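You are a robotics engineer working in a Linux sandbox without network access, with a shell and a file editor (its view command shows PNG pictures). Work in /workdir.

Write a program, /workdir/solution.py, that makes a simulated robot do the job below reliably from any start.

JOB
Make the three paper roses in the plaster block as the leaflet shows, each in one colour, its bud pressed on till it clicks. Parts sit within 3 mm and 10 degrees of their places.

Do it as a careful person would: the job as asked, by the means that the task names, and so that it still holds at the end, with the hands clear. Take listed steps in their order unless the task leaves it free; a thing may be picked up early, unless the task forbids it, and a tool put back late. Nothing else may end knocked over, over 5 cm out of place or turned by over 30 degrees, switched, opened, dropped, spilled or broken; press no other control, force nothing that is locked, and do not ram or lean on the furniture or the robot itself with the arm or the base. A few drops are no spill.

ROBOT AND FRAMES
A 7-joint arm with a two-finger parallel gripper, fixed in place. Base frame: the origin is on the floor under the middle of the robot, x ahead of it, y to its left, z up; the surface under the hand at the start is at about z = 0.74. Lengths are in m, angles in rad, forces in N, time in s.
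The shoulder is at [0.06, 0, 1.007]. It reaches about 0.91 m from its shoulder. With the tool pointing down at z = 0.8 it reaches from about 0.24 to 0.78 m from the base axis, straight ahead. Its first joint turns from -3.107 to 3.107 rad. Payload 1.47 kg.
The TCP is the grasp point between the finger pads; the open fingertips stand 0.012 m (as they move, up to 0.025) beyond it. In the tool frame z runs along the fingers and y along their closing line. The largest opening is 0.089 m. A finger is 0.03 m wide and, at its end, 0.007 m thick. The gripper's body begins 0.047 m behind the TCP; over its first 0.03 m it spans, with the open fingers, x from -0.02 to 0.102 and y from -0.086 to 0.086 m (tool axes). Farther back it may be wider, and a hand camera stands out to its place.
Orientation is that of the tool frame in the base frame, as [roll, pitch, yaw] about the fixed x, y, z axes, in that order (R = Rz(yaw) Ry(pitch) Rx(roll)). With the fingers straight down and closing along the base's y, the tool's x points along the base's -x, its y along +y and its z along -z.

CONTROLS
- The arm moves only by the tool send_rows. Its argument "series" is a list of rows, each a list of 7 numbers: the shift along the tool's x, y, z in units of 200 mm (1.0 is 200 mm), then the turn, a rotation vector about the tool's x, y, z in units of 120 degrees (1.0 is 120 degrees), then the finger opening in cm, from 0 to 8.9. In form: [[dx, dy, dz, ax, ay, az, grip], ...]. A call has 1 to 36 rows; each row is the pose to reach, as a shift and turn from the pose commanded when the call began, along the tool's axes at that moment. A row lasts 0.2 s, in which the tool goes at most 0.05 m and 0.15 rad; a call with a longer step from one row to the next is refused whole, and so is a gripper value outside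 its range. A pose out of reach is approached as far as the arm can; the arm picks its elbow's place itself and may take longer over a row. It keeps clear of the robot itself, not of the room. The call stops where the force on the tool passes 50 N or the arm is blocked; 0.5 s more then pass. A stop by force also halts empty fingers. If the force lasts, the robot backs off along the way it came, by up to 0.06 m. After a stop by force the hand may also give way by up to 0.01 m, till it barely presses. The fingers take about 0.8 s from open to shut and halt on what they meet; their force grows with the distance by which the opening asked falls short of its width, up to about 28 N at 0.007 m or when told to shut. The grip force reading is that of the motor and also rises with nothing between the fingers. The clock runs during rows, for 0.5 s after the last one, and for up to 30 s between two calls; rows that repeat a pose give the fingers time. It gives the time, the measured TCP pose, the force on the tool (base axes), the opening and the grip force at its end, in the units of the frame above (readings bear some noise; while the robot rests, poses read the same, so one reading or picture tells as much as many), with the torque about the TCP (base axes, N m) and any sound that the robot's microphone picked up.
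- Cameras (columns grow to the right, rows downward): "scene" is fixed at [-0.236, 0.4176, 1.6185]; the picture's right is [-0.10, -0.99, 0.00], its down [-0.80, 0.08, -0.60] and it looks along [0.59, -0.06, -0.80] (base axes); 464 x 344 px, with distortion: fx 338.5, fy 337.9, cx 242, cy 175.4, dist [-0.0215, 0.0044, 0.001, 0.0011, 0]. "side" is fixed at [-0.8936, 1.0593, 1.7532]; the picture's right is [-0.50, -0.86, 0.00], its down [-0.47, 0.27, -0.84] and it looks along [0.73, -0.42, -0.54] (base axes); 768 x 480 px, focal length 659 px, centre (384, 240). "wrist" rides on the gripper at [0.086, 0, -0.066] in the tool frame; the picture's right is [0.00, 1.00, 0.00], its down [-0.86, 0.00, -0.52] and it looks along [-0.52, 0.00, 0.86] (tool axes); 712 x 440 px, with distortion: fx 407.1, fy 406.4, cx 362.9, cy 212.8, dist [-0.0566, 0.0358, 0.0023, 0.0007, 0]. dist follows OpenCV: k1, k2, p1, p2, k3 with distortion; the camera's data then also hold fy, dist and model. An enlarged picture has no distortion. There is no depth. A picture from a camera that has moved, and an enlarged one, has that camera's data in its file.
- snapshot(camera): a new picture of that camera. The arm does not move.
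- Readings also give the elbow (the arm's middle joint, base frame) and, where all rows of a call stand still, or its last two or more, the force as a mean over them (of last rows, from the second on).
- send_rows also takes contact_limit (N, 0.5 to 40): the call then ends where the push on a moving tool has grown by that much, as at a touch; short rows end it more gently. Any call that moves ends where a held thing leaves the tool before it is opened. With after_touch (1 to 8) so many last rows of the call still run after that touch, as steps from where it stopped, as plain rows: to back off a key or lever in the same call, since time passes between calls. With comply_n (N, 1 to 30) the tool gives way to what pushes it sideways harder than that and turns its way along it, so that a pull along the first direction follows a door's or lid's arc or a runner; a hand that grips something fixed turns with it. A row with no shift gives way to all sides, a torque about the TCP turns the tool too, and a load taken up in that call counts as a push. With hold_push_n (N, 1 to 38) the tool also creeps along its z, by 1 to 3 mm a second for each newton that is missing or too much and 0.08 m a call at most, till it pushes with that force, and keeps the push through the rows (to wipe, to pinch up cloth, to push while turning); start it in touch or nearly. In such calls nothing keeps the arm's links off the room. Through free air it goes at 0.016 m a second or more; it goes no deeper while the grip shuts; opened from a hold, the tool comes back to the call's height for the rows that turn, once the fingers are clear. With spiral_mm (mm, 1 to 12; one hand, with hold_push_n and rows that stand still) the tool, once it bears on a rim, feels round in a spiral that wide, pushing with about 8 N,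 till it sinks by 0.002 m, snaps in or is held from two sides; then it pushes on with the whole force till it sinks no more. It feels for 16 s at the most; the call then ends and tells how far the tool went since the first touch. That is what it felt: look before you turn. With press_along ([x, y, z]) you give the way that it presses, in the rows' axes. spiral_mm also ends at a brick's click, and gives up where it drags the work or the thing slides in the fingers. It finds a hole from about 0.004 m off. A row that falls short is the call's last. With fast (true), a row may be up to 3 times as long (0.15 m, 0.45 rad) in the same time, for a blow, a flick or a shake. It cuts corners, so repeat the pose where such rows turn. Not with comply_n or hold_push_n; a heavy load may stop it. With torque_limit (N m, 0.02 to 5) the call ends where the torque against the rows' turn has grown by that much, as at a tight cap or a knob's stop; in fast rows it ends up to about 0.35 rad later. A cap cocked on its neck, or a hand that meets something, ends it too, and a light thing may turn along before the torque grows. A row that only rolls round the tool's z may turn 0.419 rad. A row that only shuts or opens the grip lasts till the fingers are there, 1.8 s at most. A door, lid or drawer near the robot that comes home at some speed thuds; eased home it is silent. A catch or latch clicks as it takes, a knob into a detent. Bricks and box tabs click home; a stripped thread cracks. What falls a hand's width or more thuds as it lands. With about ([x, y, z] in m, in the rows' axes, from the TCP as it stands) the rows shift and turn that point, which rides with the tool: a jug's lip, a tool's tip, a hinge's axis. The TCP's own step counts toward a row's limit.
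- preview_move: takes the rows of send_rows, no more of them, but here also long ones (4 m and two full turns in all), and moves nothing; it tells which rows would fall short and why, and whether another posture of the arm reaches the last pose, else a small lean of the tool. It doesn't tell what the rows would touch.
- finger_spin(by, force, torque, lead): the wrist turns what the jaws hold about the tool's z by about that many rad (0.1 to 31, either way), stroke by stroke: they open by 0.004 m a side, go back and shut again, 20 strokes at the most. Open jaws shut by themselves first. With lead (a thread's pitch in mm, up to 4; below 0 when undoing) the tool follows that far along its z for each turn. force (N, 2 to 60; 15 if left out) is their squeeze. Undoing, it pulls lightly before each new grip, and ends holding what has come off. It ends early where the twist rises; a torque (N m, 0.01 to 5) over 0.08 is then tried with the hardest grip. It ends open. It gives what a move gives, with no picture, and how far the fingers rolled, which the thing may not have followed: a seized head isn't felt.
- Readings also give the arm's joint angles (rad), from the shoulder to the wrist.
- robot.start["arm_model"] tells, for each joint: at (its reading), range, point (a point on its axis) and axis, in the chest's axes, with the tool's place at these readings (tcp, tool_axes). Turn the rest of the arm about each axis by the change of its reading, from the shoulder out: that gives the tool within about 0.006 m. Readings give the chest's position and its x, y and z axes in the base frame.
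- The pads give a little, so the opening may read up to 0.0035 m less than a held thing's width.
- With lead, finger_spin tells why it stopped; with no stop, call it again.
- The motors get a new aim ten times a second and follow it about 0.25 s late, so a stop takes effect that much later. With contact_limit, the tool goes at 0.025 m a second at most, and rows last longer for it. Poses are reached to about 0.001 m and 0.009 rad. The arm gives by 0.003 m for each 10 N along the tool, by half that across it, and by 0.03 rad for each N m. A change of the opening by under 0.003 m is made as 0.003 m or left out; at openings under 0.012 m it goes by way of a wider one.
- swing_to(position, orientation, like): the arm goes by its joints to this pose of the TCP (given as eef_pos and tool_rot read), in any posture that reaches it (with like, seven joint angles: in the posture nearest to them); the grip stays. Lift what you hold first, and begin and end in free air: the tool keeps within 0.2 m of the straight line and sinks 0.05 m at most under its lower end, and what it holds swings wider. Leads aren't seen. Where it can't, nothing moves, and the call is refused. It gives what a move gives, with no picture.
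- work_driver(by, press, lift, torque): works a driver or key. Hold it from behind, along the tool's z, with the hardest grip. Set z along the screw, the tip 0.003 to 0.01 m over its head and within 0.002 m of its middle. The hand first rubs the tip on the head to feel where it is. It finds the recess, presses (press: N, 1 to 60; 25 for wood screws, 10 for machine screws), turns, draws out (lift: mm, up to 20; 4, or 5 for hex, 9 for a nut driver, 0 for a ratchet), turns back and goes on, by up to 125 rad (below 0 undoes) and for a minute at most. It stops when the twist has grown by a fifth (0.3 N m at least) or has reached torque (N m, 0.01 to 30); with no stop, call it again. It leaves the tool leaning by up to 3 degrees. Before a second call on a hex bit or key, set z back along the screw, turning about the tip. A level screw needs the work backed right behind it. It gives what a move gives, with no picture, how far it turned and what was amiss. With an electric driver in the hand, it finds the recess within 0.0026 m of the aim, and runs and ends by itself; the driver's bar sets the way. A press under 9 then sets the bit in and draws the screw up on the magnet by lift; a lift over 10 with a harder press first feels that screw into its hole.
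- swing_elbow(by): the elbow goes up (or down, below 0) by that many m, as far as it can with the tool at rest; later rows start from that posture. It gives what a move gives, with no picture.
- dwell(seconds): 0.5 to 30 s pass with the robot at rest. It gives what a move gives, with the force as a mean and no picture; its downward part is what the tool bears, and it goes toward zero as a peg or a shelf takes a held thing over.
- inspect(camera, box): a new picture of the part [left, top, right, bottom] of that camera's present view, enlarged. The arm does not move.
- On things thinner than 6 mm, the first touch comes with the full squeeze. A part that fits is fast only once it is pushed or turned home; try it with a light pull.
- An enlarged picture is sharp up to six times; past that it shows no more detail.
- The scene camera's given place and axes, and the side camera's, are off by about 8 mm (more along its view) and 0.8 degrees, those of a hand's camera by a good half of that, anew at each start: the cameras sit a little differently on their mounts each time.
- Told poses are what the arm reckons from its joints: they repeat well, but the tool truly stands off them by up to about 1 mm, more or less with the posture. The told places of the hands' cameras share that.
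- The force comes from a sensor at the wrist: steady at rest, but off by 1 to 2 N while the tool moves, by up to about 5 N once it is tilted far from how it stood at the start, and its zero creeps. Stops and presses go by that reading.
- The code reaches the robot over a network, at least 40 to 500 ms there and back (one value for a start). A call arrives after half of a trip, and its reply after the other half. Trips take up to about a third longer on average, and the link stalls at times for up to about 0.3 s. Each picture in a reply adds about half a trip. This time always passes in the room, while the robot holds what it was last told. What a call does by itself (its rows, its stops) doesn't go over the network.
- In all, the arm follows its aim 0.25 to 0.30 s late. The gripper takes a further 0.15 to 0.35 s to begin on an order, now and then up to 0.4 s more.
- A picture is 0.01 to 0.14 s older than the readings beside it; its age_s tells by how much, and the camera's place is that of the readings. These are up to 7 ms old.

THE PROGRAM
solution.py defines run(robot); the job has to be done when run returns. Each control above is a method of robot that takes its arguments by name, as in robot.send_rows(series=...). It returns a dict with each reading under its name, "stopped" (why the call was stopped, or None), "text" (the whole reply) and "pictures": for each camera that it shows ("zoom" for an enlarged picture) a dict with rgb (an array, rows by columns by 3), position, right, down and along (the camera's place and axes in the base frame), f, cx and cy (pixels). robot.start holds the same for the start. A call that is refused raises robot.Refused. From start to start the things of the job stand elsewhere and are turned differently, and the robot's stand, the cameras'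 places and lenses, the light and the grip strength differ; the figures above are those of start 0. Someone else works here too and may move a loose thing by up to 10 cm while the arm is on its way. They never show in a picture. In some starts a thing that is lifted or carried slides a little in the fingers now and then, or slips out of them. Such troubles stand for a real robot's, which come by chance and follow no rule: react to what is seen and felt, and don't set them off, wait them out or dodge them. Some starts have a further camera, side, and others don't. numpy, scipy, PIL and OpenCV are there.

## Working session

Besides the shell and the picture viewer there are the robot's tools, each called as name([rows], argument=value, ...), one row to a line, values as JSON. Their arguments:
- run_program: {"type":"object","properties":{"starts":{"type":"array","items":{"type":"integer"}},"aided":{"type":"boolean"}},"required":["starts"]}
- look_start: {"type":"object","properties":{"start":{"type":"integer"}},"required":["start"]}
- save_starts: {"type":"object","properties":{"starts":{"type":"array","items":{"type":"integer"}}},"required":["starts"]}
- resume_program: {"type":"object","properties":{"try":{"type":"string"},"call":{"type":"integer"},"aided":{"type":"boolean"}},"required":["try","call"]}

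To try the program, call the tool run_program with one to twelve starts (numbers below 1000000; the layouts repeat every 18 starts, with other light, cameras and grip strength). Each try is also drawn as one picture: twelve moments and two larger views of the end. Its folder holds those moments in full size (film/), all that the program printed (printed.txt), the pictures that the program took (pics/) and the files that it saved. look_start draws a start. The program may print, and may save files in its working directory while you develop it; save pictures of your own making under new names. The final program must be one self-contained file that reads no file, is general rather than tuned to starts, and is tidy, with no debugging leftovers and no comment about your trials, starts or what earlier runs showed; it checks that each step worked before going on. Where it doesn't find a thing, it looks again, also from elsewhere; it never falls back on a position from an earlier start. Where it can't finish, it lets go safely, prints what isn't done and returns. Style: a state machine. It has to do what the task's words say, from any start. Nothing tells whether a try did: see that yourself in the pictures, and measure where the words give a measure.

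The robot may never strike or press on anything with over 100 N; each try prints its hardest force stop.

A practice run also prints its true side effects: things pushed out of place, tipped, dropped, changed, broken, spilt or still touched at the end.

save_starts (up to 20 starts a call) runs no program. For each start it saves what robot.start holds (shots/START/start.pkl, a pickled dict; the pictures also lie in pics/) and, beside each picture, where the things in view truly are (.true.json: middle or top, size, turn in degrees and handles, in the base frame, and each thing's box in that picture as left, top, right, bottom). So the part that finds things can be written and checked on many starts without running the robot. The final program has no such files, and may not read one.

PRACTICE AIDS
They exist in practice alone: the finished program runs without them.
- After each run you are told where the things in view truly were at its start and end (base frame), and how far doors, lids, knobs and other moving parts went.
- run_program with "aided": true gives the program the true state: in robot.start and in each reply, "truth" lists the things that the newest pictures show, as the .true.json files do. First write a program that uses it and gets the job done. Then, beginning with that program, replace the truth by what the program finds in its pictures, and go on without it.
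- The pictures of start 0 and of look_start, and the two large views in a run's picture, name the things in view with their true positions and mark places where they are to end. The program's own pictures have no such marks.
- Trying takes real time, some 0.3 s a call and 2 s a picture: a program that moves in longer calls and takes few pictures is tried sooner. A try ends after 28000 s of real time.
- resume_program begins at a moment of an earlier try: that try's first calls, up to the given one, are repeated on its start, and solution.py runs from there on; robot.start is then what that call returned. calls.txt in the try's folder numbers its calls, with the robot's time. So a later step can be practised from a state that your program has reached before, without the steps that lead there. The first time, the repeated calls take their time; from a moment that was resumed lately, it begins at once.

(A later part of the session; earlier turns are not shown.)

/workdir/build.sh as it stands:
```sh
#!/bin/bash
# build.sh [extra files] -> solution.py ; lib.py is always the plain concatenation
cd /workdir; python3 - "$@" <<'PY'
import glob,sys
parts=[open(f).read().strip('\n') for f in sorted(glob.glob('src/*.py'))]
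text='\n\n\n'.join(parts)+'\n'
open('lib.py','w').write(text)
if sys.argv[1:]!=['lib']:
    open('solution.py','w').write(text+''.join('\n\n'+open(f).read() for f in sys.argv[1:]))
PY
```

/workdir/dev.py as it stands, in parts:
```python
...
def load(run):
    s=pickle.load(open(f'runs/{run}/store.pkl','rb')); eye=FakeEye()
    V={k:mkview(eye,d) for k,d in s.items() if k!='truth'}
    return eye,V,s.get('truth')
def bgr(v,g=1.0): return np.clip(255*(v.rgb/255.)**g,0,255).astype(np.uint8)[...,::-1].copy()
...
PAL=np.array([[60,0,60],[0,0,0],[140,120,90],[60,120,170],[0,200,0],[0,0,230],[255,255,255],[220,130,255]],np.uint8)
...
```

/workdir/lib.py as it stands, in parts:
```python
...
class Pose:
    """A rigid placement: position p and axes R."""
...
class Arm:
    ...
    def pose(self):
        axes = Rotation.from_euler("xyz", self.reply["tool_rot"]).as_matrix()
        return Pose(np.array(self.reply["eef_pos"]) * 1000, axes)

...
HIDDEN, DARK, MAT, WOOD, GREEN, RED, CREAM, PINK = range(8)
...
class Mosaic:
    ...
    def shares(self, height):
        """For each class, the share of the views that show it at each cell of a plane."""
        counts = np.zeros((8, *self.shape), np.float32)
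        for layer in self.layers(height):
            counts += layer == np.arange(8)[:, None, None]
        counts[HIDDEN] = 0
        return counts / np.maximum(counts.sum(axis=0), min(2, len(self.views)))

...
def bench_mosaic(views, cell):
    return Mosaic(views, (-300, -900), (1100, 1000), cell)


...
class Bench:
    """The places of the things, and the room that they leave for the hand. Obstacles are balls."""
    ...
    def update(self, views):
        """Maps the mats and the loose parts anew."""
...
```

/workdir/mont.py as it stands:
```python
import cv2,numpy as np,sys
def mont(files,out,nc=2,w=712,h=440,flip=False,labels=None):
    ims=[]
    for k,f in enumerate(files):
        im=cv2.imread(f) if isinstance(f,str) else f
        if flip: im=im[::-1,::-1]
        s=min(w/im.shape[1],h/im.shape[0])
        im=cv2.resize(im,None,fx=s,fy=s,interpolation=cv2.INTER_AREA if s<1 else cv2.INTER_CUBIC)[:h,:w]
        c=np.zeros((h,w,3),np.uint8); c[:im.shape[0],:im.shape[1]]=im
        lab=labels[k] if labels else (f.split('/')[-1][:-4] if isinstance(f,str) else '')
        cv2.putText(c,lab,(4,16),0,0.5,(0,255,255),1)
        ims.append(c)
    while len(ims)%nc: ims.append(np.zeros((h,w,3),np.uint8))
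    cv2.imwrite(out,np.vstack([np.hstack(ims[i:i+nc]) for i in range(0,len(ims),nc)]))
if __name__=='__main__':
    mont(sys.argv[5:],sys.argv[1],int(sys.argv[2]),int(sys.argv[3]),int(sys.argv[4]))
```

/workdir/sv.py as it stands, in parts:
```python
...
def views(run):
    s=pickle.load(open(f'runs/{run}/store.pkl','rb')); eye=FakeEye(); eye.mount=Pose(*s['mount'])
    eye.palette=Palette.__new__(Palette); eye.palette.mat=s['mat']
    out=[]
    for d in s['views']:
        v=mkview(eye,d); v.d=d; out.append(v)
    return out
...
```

```bash
cd /workdir; cat src/b_shapes.py; cat dev_run.py inj.py sv.py lg.sh off.py t_s.py; ls; ./lg.sh 026_start5 2 2 | head -50
```

```text
# ---------------------------------------------------------------- shapes of the things

def samples(line, spacing=2.5):
    """Evenly spaced points of a polyline and its direction at each."""
    line = np.asarray(line, float)
    run = np.r_[0, np.cumsum(np.linalg.norm(np.diff(line, axis=0), axis=1))]
    marks = np.linspace(0, run[-1], 2 * max(1, int(round(run[-1] / spacing))) + 1)
    points = np.column_stack([np.interp(marks, run, line[:, k]) for k in range(3)])
    return points[1::2], unit(points[2::2] - points[:-2:2])


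def circle(radius, height, x=0.0, count=24):
    angles = np.linspace(0, 2 * np.pi, count, endpoint=False)
    ring = np.column_stack([np.cos(angles), np.sin(angles), 0 * angles])
    return radius * ring + [x, 0, height], np.cross(Z, ring)


class Shape:
    """A part that is round about its z axis, with further outlines. The origin is its underside."""

    period = 2 * np.pi
    limb_weight = 1.0

    def __init__(self, name, profile, outlines=(), details=()):
        self.name = name
        self.profile = np.array(profile, float)
        self.height = self.profile[-1, 1]
        curves = [*outlines, *details]
        self.points = np.concatenate([np.zeros((0, 3))] + [c[0] for c in curves])
        self.tangents = np.concatenate([np.zeros((0, 3))] + [c[1] for c in curves])
        self.is_detail = np.arange(len(self.points)) >= sum(len(c[0]) for c in outlines)
        rows, slopes = samples(np.insert(self.profile, 1, 0, axis=1), 1.5)
        turns = np.array([turn(Z * a) for a in np.linspace(0, 2 * np.pi, 37)])
        self.surface = np.einsum("aij,rj->rai", turns, rows)
        self.normals = np.einsum("aij,rj->rai", turns, np.cross(Y, slopes))
        self.middle = Z * (self.profile[0, 1] + self.height) / 2

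    @cached_property
    def skin(self):
        """Points that span the part."""
        surface = self.surface[::2, :-1:3].reshape(-1, 3)
        return np.r_[surface[self.covers(surface)], self.points[::2]]

    @cached_property
    def radius(self):
        return np.linalg.norm(self.skin - self.middle, axis=1).max()

    def covers(self, points):
        """Whether the wall is there at these points of the round surface."""
        return np.ones(points.shape[:-1], bool)

    def wall(self, points):
        """The part's radius at the height and in the direction of these points."""
        return np.interp(points[..., 2], self.profile[:, 1], self.profile[:, 0], left=0, right=0)

    def rays(self, points, eye):
        return points[:, None] + np.arange(1.5, 50, 1.5)[:, None] * unit(eye - points)[:, None]

    def hides(self, points, eye):
        path = self.rays(points, eye)
        return np.any(np.hypot(path[..., 0], path[..., 1]) < self.wall(path) - 0.3, axis=1)

    def limb(self, eye):
        """Where the round surface turns away from the eye, with its normals there."""
        grid = np.concatenate([self.surface, self.normals], axis=-1)
        facing = np.sum((eye - self.surface) * self.normals, axis=-1)
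        found = []
        for first, second in ((np.s_[:-1, :-1], np.s_[1:, :-1]), (np.s_[:, :-1], np.s_[:, 1:])):
            a, b = facing[first], facing[second]
            flips = a * b < 0
            share = (a[flips] / (a[flips] - b[flips]))[:, None]
            found.append(grid[first][flips] * (1 - share) + grid[second][flips] * share)
        found = np.concatenate(found)
        found = found[self.covers(found[:, :3])]
        return found[:, :3], unit(found[:, 3:])

    def edges(self, eye):
        """Edges seen from the eye: points, normals across the line of sight, weights, detail flags."""
        limb, outward = self.limb(eye)
        points = np.r_[self.points, limb]
        normals = np.r_[unit(np.cross(self.tangents, self.points - eye)), outward]
        weights = np.r_[np.ones(len(self.points)), np.full(len(limb), self.limb_weight)]
        detail = np.r_[self.is_detail, np.zeros(len(limb), bool)]
        seen = ~self.hides(points + np.r_[0 * self.points, 0.5 * outward], eye)
        return points[seen], normals[seen], weights[seen], detail[seen]


class Bowl(Shape):
    """Six petals round a hub. One petal's rim is given as (angle in degrees, radius, height)."""

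    period = np.pi / 3
    limb_weight = 0.3
    HUB = 5.0

    def __init__(self, name, profile, rim):
        angles, radii, heights = np.array(rim, float).T
        self.rim = angles * DEG, heights
        self.span = radii.max()
        petals = [np.column_stack([radii * np.cos(a), radii * np.sin(a), heights])
                  for a in angles * DEG + self.period * np.arange(6)[:, None]]
        super().__init__(name, profile, [samples(petal, self.span / 12) for petal in petals],
                         [circle(5.47, self.HUB), circle(2.58, self.HUB, count=16)])

    def covers(self, points):
        angle = wrap(np.arctan2(points[..., 1], points[..., 0]), self.period)
        return points[..., 2] < np.interp(angle, *self.rim)

    def hides(self, points, eye):
        path = self.rays(points, eye)
        radius, height = np.hypot(path[..., 0], path[..., 1]), path[..., 2]
        inside = radius < np.interp(height, self.profile[:, 1], self.profile[:, 0], left=0)
        which, step = np.nonzero(inside[:, 1:] != inside[:, :-1])
        crossing = (path[which, step] + path[which, step + 1]) / 2
        hidden = np.any((radius < 5.3) & (height > 0) & (height < self.HUB - 0.2), axis=1)
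        hidden[which[self.covers(crossing - 0.5 * Z)]] = True
        return hidden


class Roll(Shape):
    """A round body that ends in a rolled strip. The strip's top is given every 30 degrees from its outer end."""

    def __init__(self, name, profile, pitch, tops):
        self.outer, self.shoulder = profile[-1]
        self.pitch, self.tops = pitch, (np.arange(len(tops)) * 30 * DEG, tops)
        angles = np.linspace(0, self.tops[0][-1], 41)
        radii = self.outer - pitch * angles / (2 * np.pi)
        edge = np.column_stack([radii * np.cos(angles), radii * np.sin(angles), np.interp(angles, *self.tops)])
        rim = circle(self.outer, self.shoulder)
        super().__init__(name, [*profile, (self.outer, max(tops))], [circle(*profile[0]), samples(edge, 1.8)],
                         [(rim[0][13:], rim[1][13:]), samples([rim[0][0], edge[0]], 1.0)])
        strip = self.surface[:, 0, 2] > self.shoulder
        self.surface[strip, :, :2] *= 1 - pitch / self.outer * np.linspace(0, 1, 37)[:, None]

    def covers(self, points):
        return points[..., 2] < np.interp(np.arctan2(points[..., 1], points[..., 0]) % (2 * np.pi), *self.tops)

    def wall(self, points):
        turns = np.arctan2(points[..., 1], points[..., 0]) / (2 * np.pi) % 1
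        return (super().wall(points) - self.pitch * turns * (points[..., 2] > self.shoulder)) * self.covers(points)


class Slab(Shape):
    """A flat face given by its outlines alone."""

    period = np.pi

    def __init__(self, name, outlines, details=()):
        super().__init__(name, [(0, -1), (0, 0)], outlines, details)

    def covers(self, points):
        return np.zeros(points.shape[:-1], bool)


def leaf(base, tip, across, widths):
    """Outline of a flat leaf from its half widths along the midrib."""
    midrib = np.linspace(base, tip, len(widths))
    side = np.outer(widths, unit(across))
    return samples(np.r_[midrib[1:] + side[1:], (midrib - side)[-2:0:-1]])


def rectangle(x, y, spacing):
    corners = np.array([(x[0], y[0], 0), (x[1], y[0], 0), (x[1], y[1], 0), (x[0], y[1], 0)], float)
    return [samples([a, b], spacing) for a, b in zip(corners, np.roll(corners, -1, axis=0))]
import pickle,time,traceback,os,sys
np.set_printoptions(precision=2,suppress=True,linewidth=200)
DEV=dict(stop=None,resume=None,loud=False)
LOG=open('log.txt','w'); STORE=[]; CK={}
def log(*a,loud=False):
    print(*a,file=LOG); LOG.flush()
    if loud or DEV['loud']: print(*a)
def ps(p): return f'{p.p} tilt {p.tilt/DEG:.1f} spin {p.spin/DEG:.1f}'
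class Spy:
    def __init__(s,r): s.r=r; s.last_truth=s.q=None; s.start=r.start; s.Refused=r.Refused; s.n=0; s.truth={}; s.clock=0
    def __getattr__(s,name):
        f=getattr(s.r,name)
        def call(**kw):
            s.n+=1
            try: r=f(**kw)
            except s.Refused as e: s.n-=1; log('   REFUSED',s.n,name,e,*([np.array(kw['like']),np.array(kw['position'])*1000,'from',s.q] if 'like' in kw else [])); raise
            s.clock=r.get('clock',s.clock); s.q=np.array(r['joint angles']) if 'joint angles' in r else s.q
            for t in r.get('truth',[]): s.truth[t['name']+str(np.round(t['centre'],2))]=t
            s.last_truth=r.get('truth') or getattr(s,'last_truth',None)
            if name in('send_rows','swing_to'):
                ex={k:v for k,v in kw.items() if k not in('series','position','orientation','like')}
                snd=[l for l in r['text'].split('\n') if any(w in l.lower() for w in('sound','click','thud','heard'))]
                log(f'   {s.n} {name[:5]} {len(kw.get("series",[]))} {ex or ""} p',np.array(r['eef_pos'])*1000,'w %.1f/%.0f'%(r['grip_width']*1000,r['grasp_force']),'F',np.array(r['ft_force']),r['stopped'] or '',snd or '',*(['q',np.array(r['joint angles']),'want',np.array(kw['like']),np.array(kw['position'])*1000] if name=='swing_to' else []))
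            return r
        return call
def _store(f):
    def g(s,*a,**k):
        v=f(s,*a,**k); v.index=len(STORE); spy=s.arm.robot
        STORE.append(dict(png=cv2.imencode('.jpg',v.rgb,[1,97,cv2.IMWRITE_JPEG_SAMPLING_FACTOR,cv2.IMWRITE_JPEG_SAMPLING_FACTOR_444])[1],f=v.f,c=v.centre,p=v.tool.p,R=v.tool.R,screens=list(v.screens),call=spy.n,state=DEV.get('state'),fits=[],truth=getattr(spy,'last_truth',None)))
        log(f'   {spy.n} picture #{v.index}')
        return v
    return g
Eye.wide=_store(Eye.wide); Eye.close=_store(Eye.close)
_fit,_depth=fit,[0]
def _note(name,shape,views,r,start=None):
    log(f'   {name} {shape.name} #{[getattr(v,"index",None) for v in views]} sup {r.support:.2f} det {r.detail:.2f} n {r.count}',ps(r.pose),'' if start is None else f'moved {r.pose(shape.middle)-start(shape.middle)} {r.pose.angle(start)/DEG:.1f}deg')
    for v in views:
        if hasattr(v,'index'): STORE[v.index]['fits'].append((shape.name,r.pose.p,r.pose.R,r.support,r.detail))
def fit(shape,colour,views,pose,*a,**k):
    r=_fit(shape,colour,views,pose,*a,**k)
    if not _depth[0]: _note('fit',shape,views,r,pose)
    return r
def _quiet(f,note=None):
    def g(*a,**k):
        _depth[0]+=1
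        try: r=f(*a,**k)
        finally: _depth[0]-=1
        if note and not _depth[0]: note(a,r)
        return r
    return g
recognise=_quiet(recognise,lambda a,r:_note('recognise',a[0],a[2],r))
recognise_standing=_quiet(recognise_standing,lambda a,r:_note('standing',STEM,a[0],r))
seek=_quiet(seek,lambda a,r:_note('seek',a[0],a[2],r,a[3]))
recognise_lying=_quiet(recognise_lying,lambda a,r:_note('lying',STEM,a[0],r))
recognise_held=_quiet(recognise_held,lambda a,r:_note('held',a[0],[a[1]],r,a[2]))
Bench.update=_quiet(Bench.update,lambda a,r:log('   spots',[(s.colour,*np.int32(s.middle[:2]).tolist(),round(s.radius),'S'*s.standing) for s in a[0].spots]))
SHAPES={s.name:s for s in (STEM,*LAYERS)}
import zlib
_ZC={}
def _z(a):
    b=zlib.compress(pickle.dumps(a)); return _ZC.setdefault(b,b)
def _u(b): return pickle.loads(zlib.decompress(b)) if isinstance(b,bytes) else b
def checkpoint(j):
    b=j.bench; P=lambda p:p and (p.p,p.R)
    return dict(v2=1,call=j.arm.robot.n,left=len(j.steps),mount=P(j.eye.mount),mat=j.eye.palette.mat,block=P(b.block),table=b.table,leaflet=P(b.leaflet),spots=[tuple(s) for s in b.spots],
      roses=[[(p.shape.name,p.colour,P(p.pose)) for p in r] for r in b.roses],mats=_z(b.mats.astype(np.float16)),free=_z(b.free),aim=P(j.arm.aim),grip=j.arm.grip)
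def restore(j,c):
    P=lambda p:p and Pose(*p)
    j.steps=STEPS[-c['left']-(0 if c.get('v2') else 3):]; j.eye.mount=P(c['mount']); j.eye.palette=Palette.__new__(Palette); j.eye.palette.mat=c['mat']; j.eye.palette.known=True
    b=j.bench=Bench(P(c['block'])); b.table=c['table']; b.leaflet=P(c['leaflet']); b.spots=[Spot(*s) for s in c['spots']]
    b.roses=[[Part(SHAPES[n],co,P(p)) for n,co,p in r] for r in c['roses']]; b.mats=_u(c['mats']).astype(np.float32); b.free=_u(c['free']); b.mosaic=bench_mosaic([],2.0)
    if not c.get('v2'):
        for r in b.roses:
            if r:
                by=(r[3+(len(r)>4)].pose.p-r[0].pose.p)*[1,1,0]; r[:]=[p._replace(pose=Pose([*(r[0].pose.p+by)[:2],p.pose.p[2]],p.pose.R)) for p in r]
    j.arm.aim=P(c['aim']); j.arm.grip=c['grip']; j.pilot=Pilot(j.arm,j.eye,b)
class Stop(BaseException): pass
def _state(name):
    f=getattr(Job,name)
    def g(j):
        st=j.steps[0] if j.steps else None
        DEV['state']=f'{len(STEPS)-len(j.steps)}:{name}'
        if name=='begin' and j.setbacks==0 and not j.tried:
            CK.setdefault(len(STEPS)-len(j.steps),checkpoint(j))
            if DEV['stop'] is not None and len(STEPS)-len(j.steps)>=DEV['stop']: raise Stop()
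        if name!='begin': log(f'{DEV["state"]} {st and st.shape and st.shape.name} {st and st.rose} call {j.arm.robot.n} t {j.arm.robot.clock:.0f} real {time.time()-T0:.0f}')
        try: return f(j)
        except Exception as e:
            if not isinstance(e,Setback): log(traceback.format_exc()[-900:],loud=True)
            log(f'SETBACK {DEV["state"]} {st and st.shape and st.shape.name} call {j.arm.robot.n}: {str(e)[:110]}',loud=True); raise
    setattr(Job,name,g)
for _n in 'begin review straighten survey calibrate locate grasp align insert release press verify recover finish give_up set_down'.split():
    if hasattr(Job,_n): _state(_n)
def _tell(name,show):
    f=getattr(Job,name)
    def g(j,*a,**k):
        t=time.process_time(); r=f(j,*a,**k); log(f'   {name} ({time.process_time()-t:.1f}s)',show(j,r)); return r
    setattr(Job,name,g)
_tell('choose_grasp',lambda j,r:f'cost {r[0].cost:.1f} open {r[1]:.0f} in part: {ps(r[0].pose)} tool {ps(j.part.pose*r[0].pose)}')
_tell('bring',lambda j,r:f'err {j.arm.pose.p-j.arm.aim.p} part err {(j.arm.pose*j.held).p-(j.arm.aim*j.held).p} at {(j.arm.pose*j.held).p} seat {j.placing.pose.p} cost {j.placing.cost:.1f} x {j.arm.aim.R[:,0]} z {j.arm.aim.axis}')
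_tell('measure_held',lambda j,r:f'held {j.held.p} axis {j.held.axis}')
def run(robot):
    global T0; T0=time.time()
    spy=Spy(robot); saved=None
    if DEV['resume']:
        saved=pickle.load(open(f'/workdir/runs/{DEV["resume"][0]}/ck.pkl','rb'))
        spy.start={**saved['start'],**{k:v for k,v in robot.start.items() if k!='pictures'}}; spy.start['pictures']=saved['start']['pictures']
    job=Job(spy)
    if saved:
        c=saved['ck'][DEV['resume'][1]]; restore(job,c); spy.n=c['call']; job.survey_=job.survey; 
        first=[True]
        def survey():
            if first[0]: first[0]=False; return job.begin
            return job.survey_()
        job.survey=survey
    try: job.run()
    except Stop: pass
    except Exception: log(traceback.format_exc()[-1500:],loud=True)
    log(f'END left {len(job.steps)} calls {spy.n} pictures {len(STORE)} t {spy.clock:.0f} real {time.time()-T0:.0f} cpu {time.process_time():.0f}',loud=True)
    st={k:v for k,v in spy.start.items() if k!='pictures'}; st['pictures']={'wrist':job.eye.lens}
    pickle.dump(dict(start=st,ck=CK),open('ck.pkl','wb'))
    pickle.dump(dict(views=STORE,mount=(job.eye.mount.p,job.eye.mount.R),mat=job.eye.palette and job.eye.palette.mat),open('store.pkl','wb'))
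_align=Job.align; _rng=None; _done=set()
def align(j):
    global _rng
    a=j.arm; k=len(STEPS)-len(j.steps)
    if _rng is None: _rng=np.random.default_rng(int(abs(j.bench.block.p[0])*100)+DEV.get('seed',0))
    if k not in _done:
        _done.add(k)
        if _rng.random()<DEV.get('p',{}).get(k//3,0):
            here=(a.pose*j.held).p
            for _ in range(30):
                s=_rng.uniform(*DEV.get('span',(0.05,0.8))); p=here+s*(j.mouth()-here); p[2]=j.bench.table+_rng.uniform(110,230)
                R=a.aim.R@turn(Y*_rng.uniform(-35,65)*DEG*(j.step.shape not in(STEM,BUD)))@turn(X*_rng.uniform(-20,20)*DEG)
                tool=Pose(p-R@j.held.p,R)
                if j.pilot.roomy(j.bench.obstacles(),tool,28):
                    j.pilot.travel(tool); g=a.grip; a.set_grip(g+30); a.set_grip(g)
                    raise Setback(f'INJECTED drop at {np.int32(p)}')
    return _align(j)
Job.align=align; _state('align')
"""sv.py RUN i j k.. | state-substring : montage of stored views with fits"""
from dev import *
SH={s.name:s for s in (STEM,SPIKE,BLOCK,LEAFLET,*LAYERS)}
def views(run):
    s=pickle.load(open(f'runs/{run}/store.pkl','rb')); eye=FakeEye(); eye.mount=Pose(*s['mount'])
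    eye.palette=Palette.__new__(Palette); eye.palette.mat=s['mat']
    out=[]
    for d in s['views']:
        v=mkview(eye,d); v.d=d; out.append(v)
    return out
if __name__=='__main__':
    V=views(sys.argv[1]); args=sys.argv[2:]; raw='raw' in args; args=[a for a in args if a!='raw']
    idx=[int(a) for a in args] if args[0].lstrip('-').isdigit() else [i for i,v in enumerate(V) if any(a in v.d['state'] for a in args)]
    ims=[]
    for i in idx:
        v=V[i]; im=bgr(v,0.75)
        if not raw:
            for n,p,R,s,d in v.d['fits']: draw(v,SH[n],Pose(p,R),im=im,r=1.0 if len(idx)<7 else 1.5)
        ims.append(im)
    nc=1 if len(idx)==1 else 2 if len(idx)<=4 else 3 if len(idx)<=9 else 4 if len(idx)<=16 else 6
    w=min(900,1500//nc)
    mont(ims,'v/a.png',nc,w,int(w*0.75),labels=[f'{i} {V[i].d["state"]}' for i in idx])
#!/bin/bash
# lg.sh RUN FROM TO [all]: log of steps FROM..TO
awk -v a=$2 -v b=$3 '/^[0-9]+:/{split($1,x,":"); s=x[1]+0} s>=a && s<=b' /workdir/runs/$1/log.txt | if [ -z "$4" ]; then grep -v -E "picture #|swing 0  p.*\]  *$|send_ [0-9]+  p.*\]  *$"; else grep -v "picture #"; fi | sed -e 's/stopped in row/STOP/; s/: the force on the tool changed[^[]*/ /; s/  */ /g' | cut -c1-220
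"""offline job from a checkpoint"""
import os,sys,pickle,numpy as np
os.chdir('/workdir'); os.system('./build.sh lib')
src=open('lib.py').read()+'\n'+open('dev_run.py').read().replace("open('log.txt','w')","open('/tmp/off_log.txt','w')")
exec(compile(src,'off_lib','exec'),globals())
class Still:
    class Refused(Exception): pass
    def __init__(s,start): s.start=start; s.n=0; s.clock=0
def offline(run,k,opening=None):
    saved=pickle.load(open(f'runs/{run}/ck.pkl','rb')); j=Job(Still(saved['start'])); restore(j,saved['ck'][k])
    if opening is not None: j.arm.reply=dict(j.arm.reply,grip_width=opening/1000)
    return j
from sv import *
import lib
V=views('023_start3'); S=V[:15]
ck=pickle.load(open('runs/023_start3/ck.pkl','rb'))['ck']
b=Bench(Pose(*ck[0]['block']))
_r=lib.recognise_standing
def r(views,foot):
    f=_r(views,foot); print(foot,f.support,f.detail,f.pose.p); return f
lib.recognise_standing=r
b.update(S); print(ps:=b.leaflet.p,b.leaflet.R[:,0])
mont([PAL[v.classes] for v in S[9:15]],'v/a.png',3,500,310)
ba0.py
ba1.py
build.sh
ck.py
dev.py
dev_collect.py
dev_run.py
ed.py
fits.pkl
he2.npy
inj.py
kin.py
lg.sh
lib.py
lib_probe.py
look.py
mk.sh
mont.py
off.py
pics
poses_C.npy
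poses_L.npy
poses_M.npy
poses_S.npy
runs
shape0.py
shape1.py
shape2.py
shape3.py
shape_C.npy
shape_L.npy
shape_M.npy
shape_S.npy
shots
solution.py
src
start0
sv.py
t_bud.py
t_bud2.py
t_bud3.py
t_cal.py
t_col.py
t_fit.py
t_fit2.py
t_h.py
t_k.py
t_leaf.py
t_leaf2.py
t_mos.py
t_n.py
t_s.py
t_show.py
t_st2.py
t_stem.py
t_sur.py
v
x1.py
2:locate stem 2 call 111 t 193 real 269
SETBACK 2:locate stem call 111: the part is not to be seen
2:recover stem 2 call 111 t 193 real 269
2:survey stem 2 call 112 t 196 real 271
 113 swing 0 p [ 484.6 -157.6 1035. ] w 13.9/0 F [-0.1 0.4 0.3] q [-0.42 -0.06 0. 1.91 0.13 1.33 0.31] want [-0.43 -0.06 0.01 1.91 0.13 1.33 0.31] [ 484.75 -157.42 1035.03]
 114 swing 0 p [ 354.2 -417.8 1070.2] w 13.9/0 F [0. 0.4 0.3] q [-0.98 0.16 -0.11 1.55 0.27 1.5 -0.77] want [-1.08 0.16 0. 1.56 0.26 1.49 -0.76] [ 353.96 -417.53 1069.79]
 115 swing 0 p [ 64. -558.4 1095.6] w 13.9/0 F [-0.1 0.6 0.2] q [-1.7 0.38 -0.05 1.22 0.41 1.66 -1.84] want [-1.74 0.38 -0. 1.22 0.39 1.66 -1.83] [ 62.84 -558.24 1095.84]
 fit block #[48, 47, 49, 46] sup 0.82 det 0.58 n 546 [478.05 79.73 789.11] tilt 0.0 spin -155.2 moved [ 0.08 -0.12 0.08] 0.0deg
 fit block #[48, 47, 49, 46] sup 0.82 det 0.58 n 546 [478.05 79.73 789.11] tilt 0.0 spin -155.2 moved [-1.95 -0.27 0.08] 0.8deg
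 spots [(4, 466, 384, 18, ''), (4, 370, 296, 17, ''), (4, 560, -372, 18, ''), (4, 566, -202, 6, ''), (5, 632, 462, 22, ''), (5, 436, -246, 19, ''), (5, 412, 380, 12, ''), (5, 340, -156, 8, ''), (6, 532, 386, 28, ''), (6,
2:locate stem 2 call 145 t 238 real 333
 146 swing 0 p [468.4 368.5 974.7] w 13.9/0 F [ 0.1 -0.5 0.5] q [ 0.23 0.17 0.55 1.89 -0.15 0.95 -0.62] want [ 0.24 0.17 0.54 1.89 -0.16 0.95 -0.61] [468.31 369.6 974.58]
 147 swing 0 p [ 525.7 -121.4 959.7] w 13.9/0 F [-0.6 0. 0.2] q [-0.29 -0.23 0.04 2.54 -0.2 0.3 0.3 ] want [-0.25 -0.23 -0.01 2.53 -0.22 0.31 0.32] [ 525.53 -121.98 959.12]
 lying stem #[55, 56] sup 0.28 det 0.30 n 604 [ 582.05 -135.83 728.77] tilt 80.3 spin 55.9 
2:verify stem 2 call 151 t 261 real 355
 152 swing 0 p [382.3 -7.9 980.4] w 13.9/0 F [-0.2 0.2 0. ] q [-0.04 -0.78 -0.02 2.74 0.05 0.89 -0.21] want [-0.06 -0.78 0. 2.74 0.07 0.89 -0.23] [382.19 -7.93 980.19]
 standing stem #[57, 58] sup 0.15 det 0.09 n 611 [404.34 46.41 756.22] tilt 1.4 spin -62.4 
SETBACK 2:verify stem call 155: the part is not on its place
2:recover stem 2 call 155 t 268 real 365
2:survey stem 2 call 156 t 273 real 368
 157 swing 0 p [ 403.1 -213.7 1090.9] w 13.9/0 F [0.2 0.2 0.1] q [-0.78 -0.35 0.08 2.07 0.25 1.32 -0.9 ] want [-0.82 -0.35 0.11 2.07 0.27 1.33 -0.91] [ 402.74 -215.15 1090.95]
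 158 swing 0 p [ 83.1 -498.1 1095.8] w 13.9/0 F [0.2 0.1 0.2] q [-1.66 0.15 -0.07 1.52 0.39 1.6 -1.89] want [-1.71 0.15 -0. 1.53 0.38 1.59 -1.88] [ 82.66 -498.07 1095.84]
 fit block #[67, 66, 68, 65] sup 0.81 det 0.62 n 544 [477.83 79.88 789.1 ] tilt 0.0 spin -155.2 moved [-0.13 0.03 0.07] 0.0deg
 fit block #[67, 66, 68, 65] sup 0.81 det 0.62 n 544 [477.83 79.88 789.1 ] tilt 0.0 spin -155.2 moved [ 1.83 -0.12 0.07] 0.8deg
 spots [(4, 468, 384, 18, ''), (4, 368, 298, 18, ''), (4, 560, -372, 16, ''), (4, 572, -208, 8, ''), (4, 568, -222, 6, ''), (5, 632, 464, 21, ''), (5, 436, -244, 19, ''), (5, 414, 382, 12, ''), (5, 338, -160, 8, ''), (6,
2:locate stem 2 call 188 t 313 real 425
 189 swing 0 p [459. 328.4 961.1] w 13.9/0 F [0.2 0.2 0.5] q [ 0.03 0.08 0.68 2.02 -0.08 0.92 -0.66] want [ 0.07 0.08 0.64 2.02 -0.08 0.92 -0.67] [459.89 327.51 961.02]
 190 swing 0 p [ 529.3 -139.9 959. ] w 13.9/0 F [0.2 0.4 0.2] q [-0.29 -0.2 0. 2.51 -0.2 0.3 0.3 ] want [-0.29 -0.2 -0.01 2.5 -0.21 0.3 0.31] [ 530.13 -140.72 959.12]
 lying stem #[74, 75] sup 0.25 det 0.40 n 612 [ 588.2 -125.44 740.45] tilt 71.5 spin -130.6 
 lying stem #[76, 77] sup 0.30 det 0.31 n 597 [ 584.83 -137.44 754.03] tilt 96.5 spin 55.5 
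 lying stem #[78, 79] sup 0.31 det 0.33 n 612 [ 555.26 -443.19 742.39] tilt 76.2 spin -165.6 
 204 swing 0 p [587.4 -22.3 960.9] w 13.9/0 F [0.4 0.3 0.1] q [-0.07 -0.08 0.03 2.38 0.18 0.31 -0.26] want [-0.07 -0.08 0.03 2.38 0.17 0.31 -0.25] [587.04 -20.7 960.98]
 205 swing 0 p [453.8 300.5 959. ] w 13.9/0 F [0.6 0.3 0.2] q [ 0.64 -0.18 0.02 2.49 0.18 0.3 -0.27] want [ 0.65 -0.18 0. 2.49 0.18 0.3 -0.26] [453.86 301.06 959.12]
 lying stem #[80, 81] sup 0.24 det 0.26 n 601 [417.86 414.51 739.17] tilt 66.5 spin 108.4 
SETBACK 2:locate stem call 209: the part is not to be seen
2:recover stem 2 call 209 t 362 real 474
2:survey stem 2 call 210 t 368 real 477
 211 swing 0 p [ 562.3 -177.1 1008.3] w 13.9/0 F [0.3 0.5 0.3] q [-0.24 0.03 -0.14 1.96 0.14 0.95 -0.81] want [-0.49 0.03 0.11 1.96 0.14 0.94 -0.81] [ 562.08 -177.63 1007.87]
 212 swing 0 p [ 391.1 -421.6 1047.8] w 13.9/0 F [0.3 0.1 0.2] q [-0.89 0.14 -0.13 1.67 0.27 1.28 -1.34] want [-0.94 0.14 -0.07 1.67 0.26 1.28 -1.34] [ 390.96 -422.8 1047.13]
 213 swing 0 p [ 115.7 -525.3 1095.9] w 13.9/0 F [0.2 0.2 0.2] q [-1.62 0.26 -0.03 1.38 0.39 1.62 -1.86] want [-1.65 0.25 -0. 1.38 0.38 1.62 -1.86] [ 114.93 -525.56 1095.84]
 fit block #[89, 90, 88, 91] sup 0.79 det 0.56 n 532 [478.04 79.78 789.12] tilt 0.0 spin -155.2 moved [ 0.08 -0.06 0.1 ] 0.0deg
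 fit block #[89, 90, 88, 91] sup 0.79 det 0.56 n 532 [478.04 79.79 789.12] tilt 0.0 spin -155.2 moved [-1.96 -4.21 0.1 ] 0.8deg
 spots [(4, 468, 384, 18, ''), (4, 368, 296, 17, ''), (4, 558, -372, 17, ''), (4, 568, -202, 6, ''), (5, 632, 462, 22, ''), (5, 436, -246, 19, ''), (5, 414, 380, 11, ''), (5, 340, -156, 8, ''), (6, 532, 388, 28, ''), (6,
2:locate stem 2 call 243 t 410 real 534
 244 swing 0 p [443.5 368. 964. ] w 13.9/0 F [0.5 0.5 0.1] q [ 0.19 0.13 0.61 1.97 -0.13 0.93 -0.63] want [ 0.2 0.12 0.59 1.97 -0.13 0.93 -0.63] [444.24 366.76 963.82]
 245 swing 0 p [ 527.5 -121.5 958.6] w 13.9/0 F [0.3 0.6 0.2] q [-0.26 -0.23 0. 2.53 -0.22 0.3 0.32] want [-0.25 -0.23 -0.01 2.53 -0.22 0.31 0.31] [ 527.42 -122.04 959.12]
 lying stem #[97, 98] sup 0.26 det 0.32 n 633 [ 580.35 -141.46 716.99] tilt 57.4 spin -0.5 
 251 swing 0 p [487.1 -3.2 969.7] w 13.9/0 F [0.7 0.4 0.4] q [ 0.04 -0.24 -0.13 2.33 0.23 0.92 -1.17] want [ 0.02 -0.24 -0.11 2.33 0.23 0.92 -1.17] [486.88 -3.21 969.79]
 252 swing 0 p [372.1 206.4 959. ] w 13.9/0 F [0.7 0.2 0.3] q [ 0.36 -0.14 -0.06 2.25 0.49 1.32 -2.23] want [ 0.3 -0.14 -0. 2.25 0.5 1.33 -2.23] [371.88 206.41 959.12]
 lying stem #[99, 100] sup 0.23 det 0.37 n 584 [295.81 262.36 746.08] tilt 93.7 spin -118.6 
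```

```bash
cd /workdir; ./build.sh lib; cat > t_s.py <<'E'
from sv import *
import lib,sys
run=sys.argv[1]
V=views(run); S=V[:15]
ck=pickle.load(open(f'runs/{run}/ck.pkl','rb'))['ck']
b=Bench(Pose(*ck[0]['block']))
_r=lib.recognise_standing
def r(views,foot):
    f=_r(views,foot); print(foot,f.support,f.detail,f.pose.p); return f
lib.recognise_standing=r
b.update(S); print(ps:=b.leaflet.p,b.leaflet.R[:,0])
mosaic=bench_mosaic(S,2.0)
for z in (36,50,80,92,104,112):
    sh=mosaic.shares(b.table+z)[GREEN]; i=np.int32((np.array([567,-192])-mosaic.low)/2); print(z,sh[i[0]-4:i[0]+5,i[1]-4:i[1]+5].max())
mont([PAL[v.classes] for v in S[3:6]]+[bgr(v,0.75) for v in S[3:6]],'v/a.png',3,500,310)
E
python3 t_s.py 026_start5
```

```text
[ 568.   -180.    745.76] 0.4673372055032699 0.3179627494714616 [ 570.26 -182.41  747.31]
[558.   290.   745.76] 0.7621420827734647 0.8551167369431839 [558.16 290.08 745.23]
[564.   470.   745.76] 0.6875519983255427 0.8308461396828736 [565.04 469.99 745.36]
[ 558.   -356.    745.76] 0.22613623432231247 0.2339132870639352 [ 559.56 -352.52  750.51]
[454.   386.   745.76] 0.28192637495618356 0.2409825002315287 [462.17 380.61 735.84]
[374.   312.   745.76] 0.30262363350765964 0.2557824123878036 [377.56 313.96 748.72]
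[ 570.   -210.    745.76] 0.3945733768942628 0.2148721017469405 [ 572.6  -214.57  739.83]
[700.59  44.19 744.72] [ 0.11 -0.99  0.  ]
36 1.0
50 1.0
80 1.0
92 1.0
104 1.0
112 1.0
```

View /workdir/v/a.png

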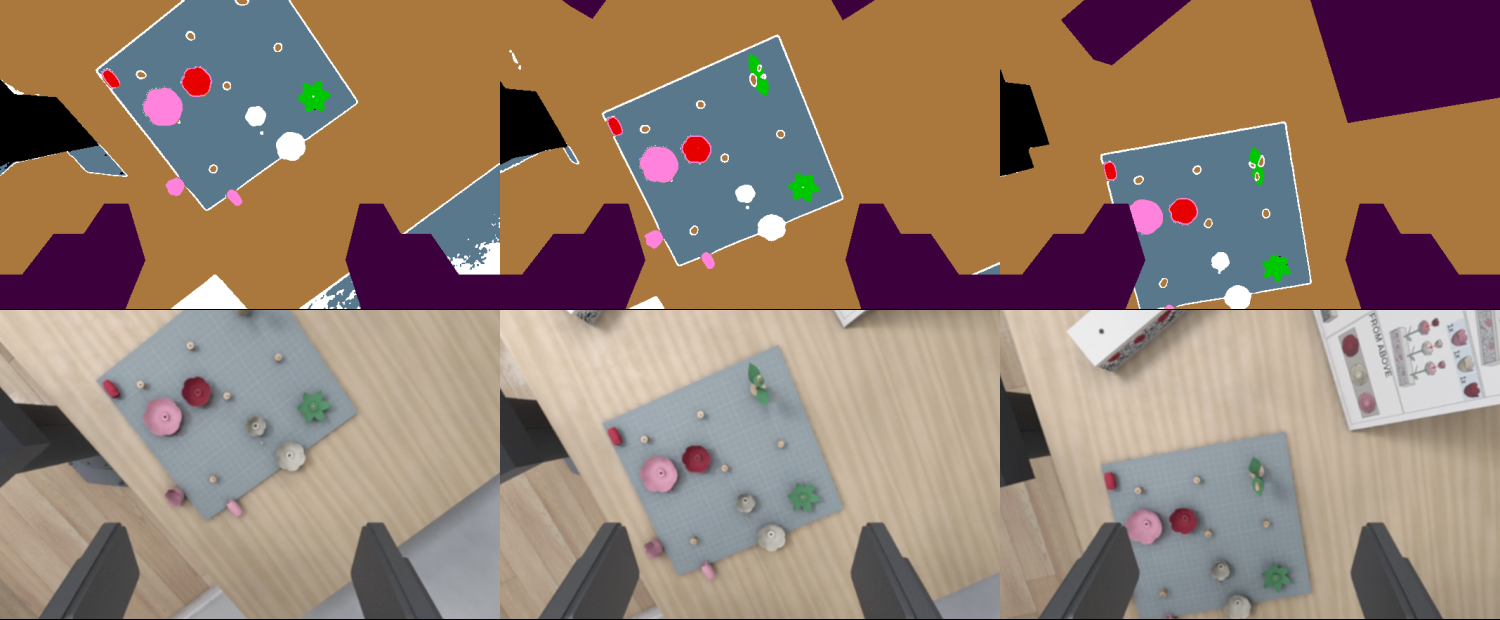

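```bash
cd /workdir; ls runs | tr '\n' ' '; nproc; free -g | head -2; cat dev.py | head -60; cat ed.py
```

```text
002_start2 003_start2 004_start2 005_start2 006_start2 007_start2 008_start2 009_start0 009_start11 009_start7 009_start9 010_start7 011_start7 012_start7 013_start7 014_start7 015_start7 016_start7 017_start7 018_start7 019_start7 020_start7 021_start7 022_start7 023_start0 023_start1 023_start2 023_start3 024_start1 025_start1 026_start10 026_start12 026_start13 026_start14 026_start4 026_start5 026_start6 026_start8 2
               total        used        free      shared  buff/cache   available
Mem:               3           0           3           0           0           3
import pickle,cv2,numpy as np,sys,time,os
os.system('./build.sh lib')
from lib import *
import lib
from mont import mont
np.set_printoptions(precision=2,suppress=True,linewidth=200)
class FakeEye(Eye):
    def __init__(s): s.mount=CAMERA; s.palette=None
def mkview(eye,d):
    A=d['R']@CAMERA.R
    pic=dict(f=d['f'],cx=d['c'][0],cy=d['c'][1],rgb=cv2.imdecode(d['png'],1),right=A[:,0],down=A[:,1],along=A[:,2])
    v=View(eye,pic,d['p'],d['screens'] if 'screens' in d else list(corners(finger_boxes(d['opening']+1)+[-1,1]))); v.truth=d.get('truth'); return v
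def load(run):
    s=pickle.load(open(f'runs/{run}/store.pkl','rb')); eye=FakeEye()
    V={k:mkview(eye,d) for k,d in s.items() if k!='truth'}
    return eye,V,s.get('truth')
def bgr(v,g=1.0): return np.clip(255*(v.rgb/255.)**g,0,255).astype(np.uint8)[...,::-1].copy()
def dots(im,uv,col=(0,255,255),r=1.3):
    for q in np.reshape(uv,(-1,2)):
        if np.all(abs(q)<5000): cv2.circle(im,tuple(int(x) for x in q*8),int(r*8),col,-1,cv2.LINE_AA,3)
RUNS=['009_start0','009_start7','009_start9','009_start11']
PAL=np.array([[60,0,60],[0,0,0],[140,120,90],[60,120,170],[0,200,0],[0,0,230],[255,255,255],[220,130,255]],np.uint8)
def prep(run):
    eye,V,T=load(run); S=[v for k,v in V.items() if k.startswith('survey')]
    eye.palette=Palette(S); b=find_block(S,790)
    top=calibrate(eye,S+[v for k,v in V.items() if k.startswith('cal')],b)
    for v in V.values():
        for k in ('covered','classes'): v.__dict__.pop(k,None)
    return eye,V,T,S,b,top
def draw(v,shape,pose,g=0.7,im=None,r=1.2):
    im=bgr(v,g) if im is None else im
    P,N,W,D=shape.edges(pose.local(v.camera.p)); uv=v.project(pose(P))
    dots(im,uv[W==1],r=r); dots(im,uv[W<1],(255,255,0),r=r); return im
def kind(name):
    sh=STEM if 'stem' in name else CALYX if 'calyx' in name else LARGE if 'large' in name else MEDIUM if 'medium' in name else SMALL if 'small' in name else BUD
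    co=RED if 'red' in name else PINK if 'pink' in name else CREAM if 'cream' in name else GREEN
    return sh,co
def old_eye():
    eye=FakeEye(); eye.mount=Pose(CAMERA.p+[-2.173,5.558,4.809],turn(np.array([-2.784,-1.352,4.795])*1e-3)@CAMERA.R)
    eye.palette=Palette([old_view(eye,'004_start2/calyx_top'),old_view(eye,'004_start2/calyx_side')]); return eye
def old_view(eye,n,opening=88):
    d=pickle.load(open(f'runs/{n}.pkl','rb')); return View(eye,d['pic'],d['p']*1000,list(corners(finger_boxes(opening+1)+[-1,1])))
def refit(build,x,sig,items,reaches,pose_sig=[.5,.5,.5,.01,.01,.05]):
    """items: [view,pose,colour(,sig)] ; joint GN on shape params and per-view poses"""
    x0=np.array(x,float); x=x0.copy(); P0=[it[1] for it in items]; n=len(x)
    for reach in reaches:
        sh=build(x); shs=[build(x+1e-5*e) for e in np.eye(n)]
        H=np.diag(1/np.array(sig,float)**2); g=-H@(x-x0); back=[]
        for it,p0 in zip(items,P0):
            v,pose,co=it[:3]; e=pose.local(v.camera.p); P,N,W,D=sh.edges(e); W=W*0+1
            off,cl,seen=find_edges(v,pose(P),N@pose.R.T,reach,co)
            Js=np.zeros((len(P),n))
            for i,s2 in enumerate(shs):
                P2=s2.edges(e)[0]
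                if len(P2)==len(P): Js[:,i]=np.clip(((P2-P)*N).sum(1)/1e-5,-30,30)
            Nw=N@pose.R.T; Jp=np.c_[Nw,np.cross(pose(P)-pose.p,Nw)]
            w=W*cl*seen/(1+(off/(0.4*reach))**2)/(0.1+.4*reach)**2
            A=np.diag(1/np.array(it[3] if len(it)>3 else pose_sig)**2); away=np.r_[pose.p-p0.p,turn_vector(pose.R@p0.R.T)]
            Hpp=Jp.T*w@Jp+A; gp=Jp.T*w@off-A@away; Hsp=Js.T*w@Jp; K=np.linalg.inv(Hpp)
            H=H+Js.T*w@Js-Hsp@K@Hsp.T; g=g+Js.T*w@off-Hsp@K@gp; back.append((K,gp,Hsp))
def sub(p,a,b,n=1):
    p='/workdir/'+p; s=open(p).read(); assert s.count(a)>=1,(p,a); open(p,'w').write(s.replace(a,b) if n==0 else s.replace(a,b,n))
def between(p,a,b,new):
    p='/workdir/'+p; s=open(p).read(); i=s.index(a); j=s.index(b,i) if b else len(s); open(p,'w').write(s[:i]+new+s[j:])
```

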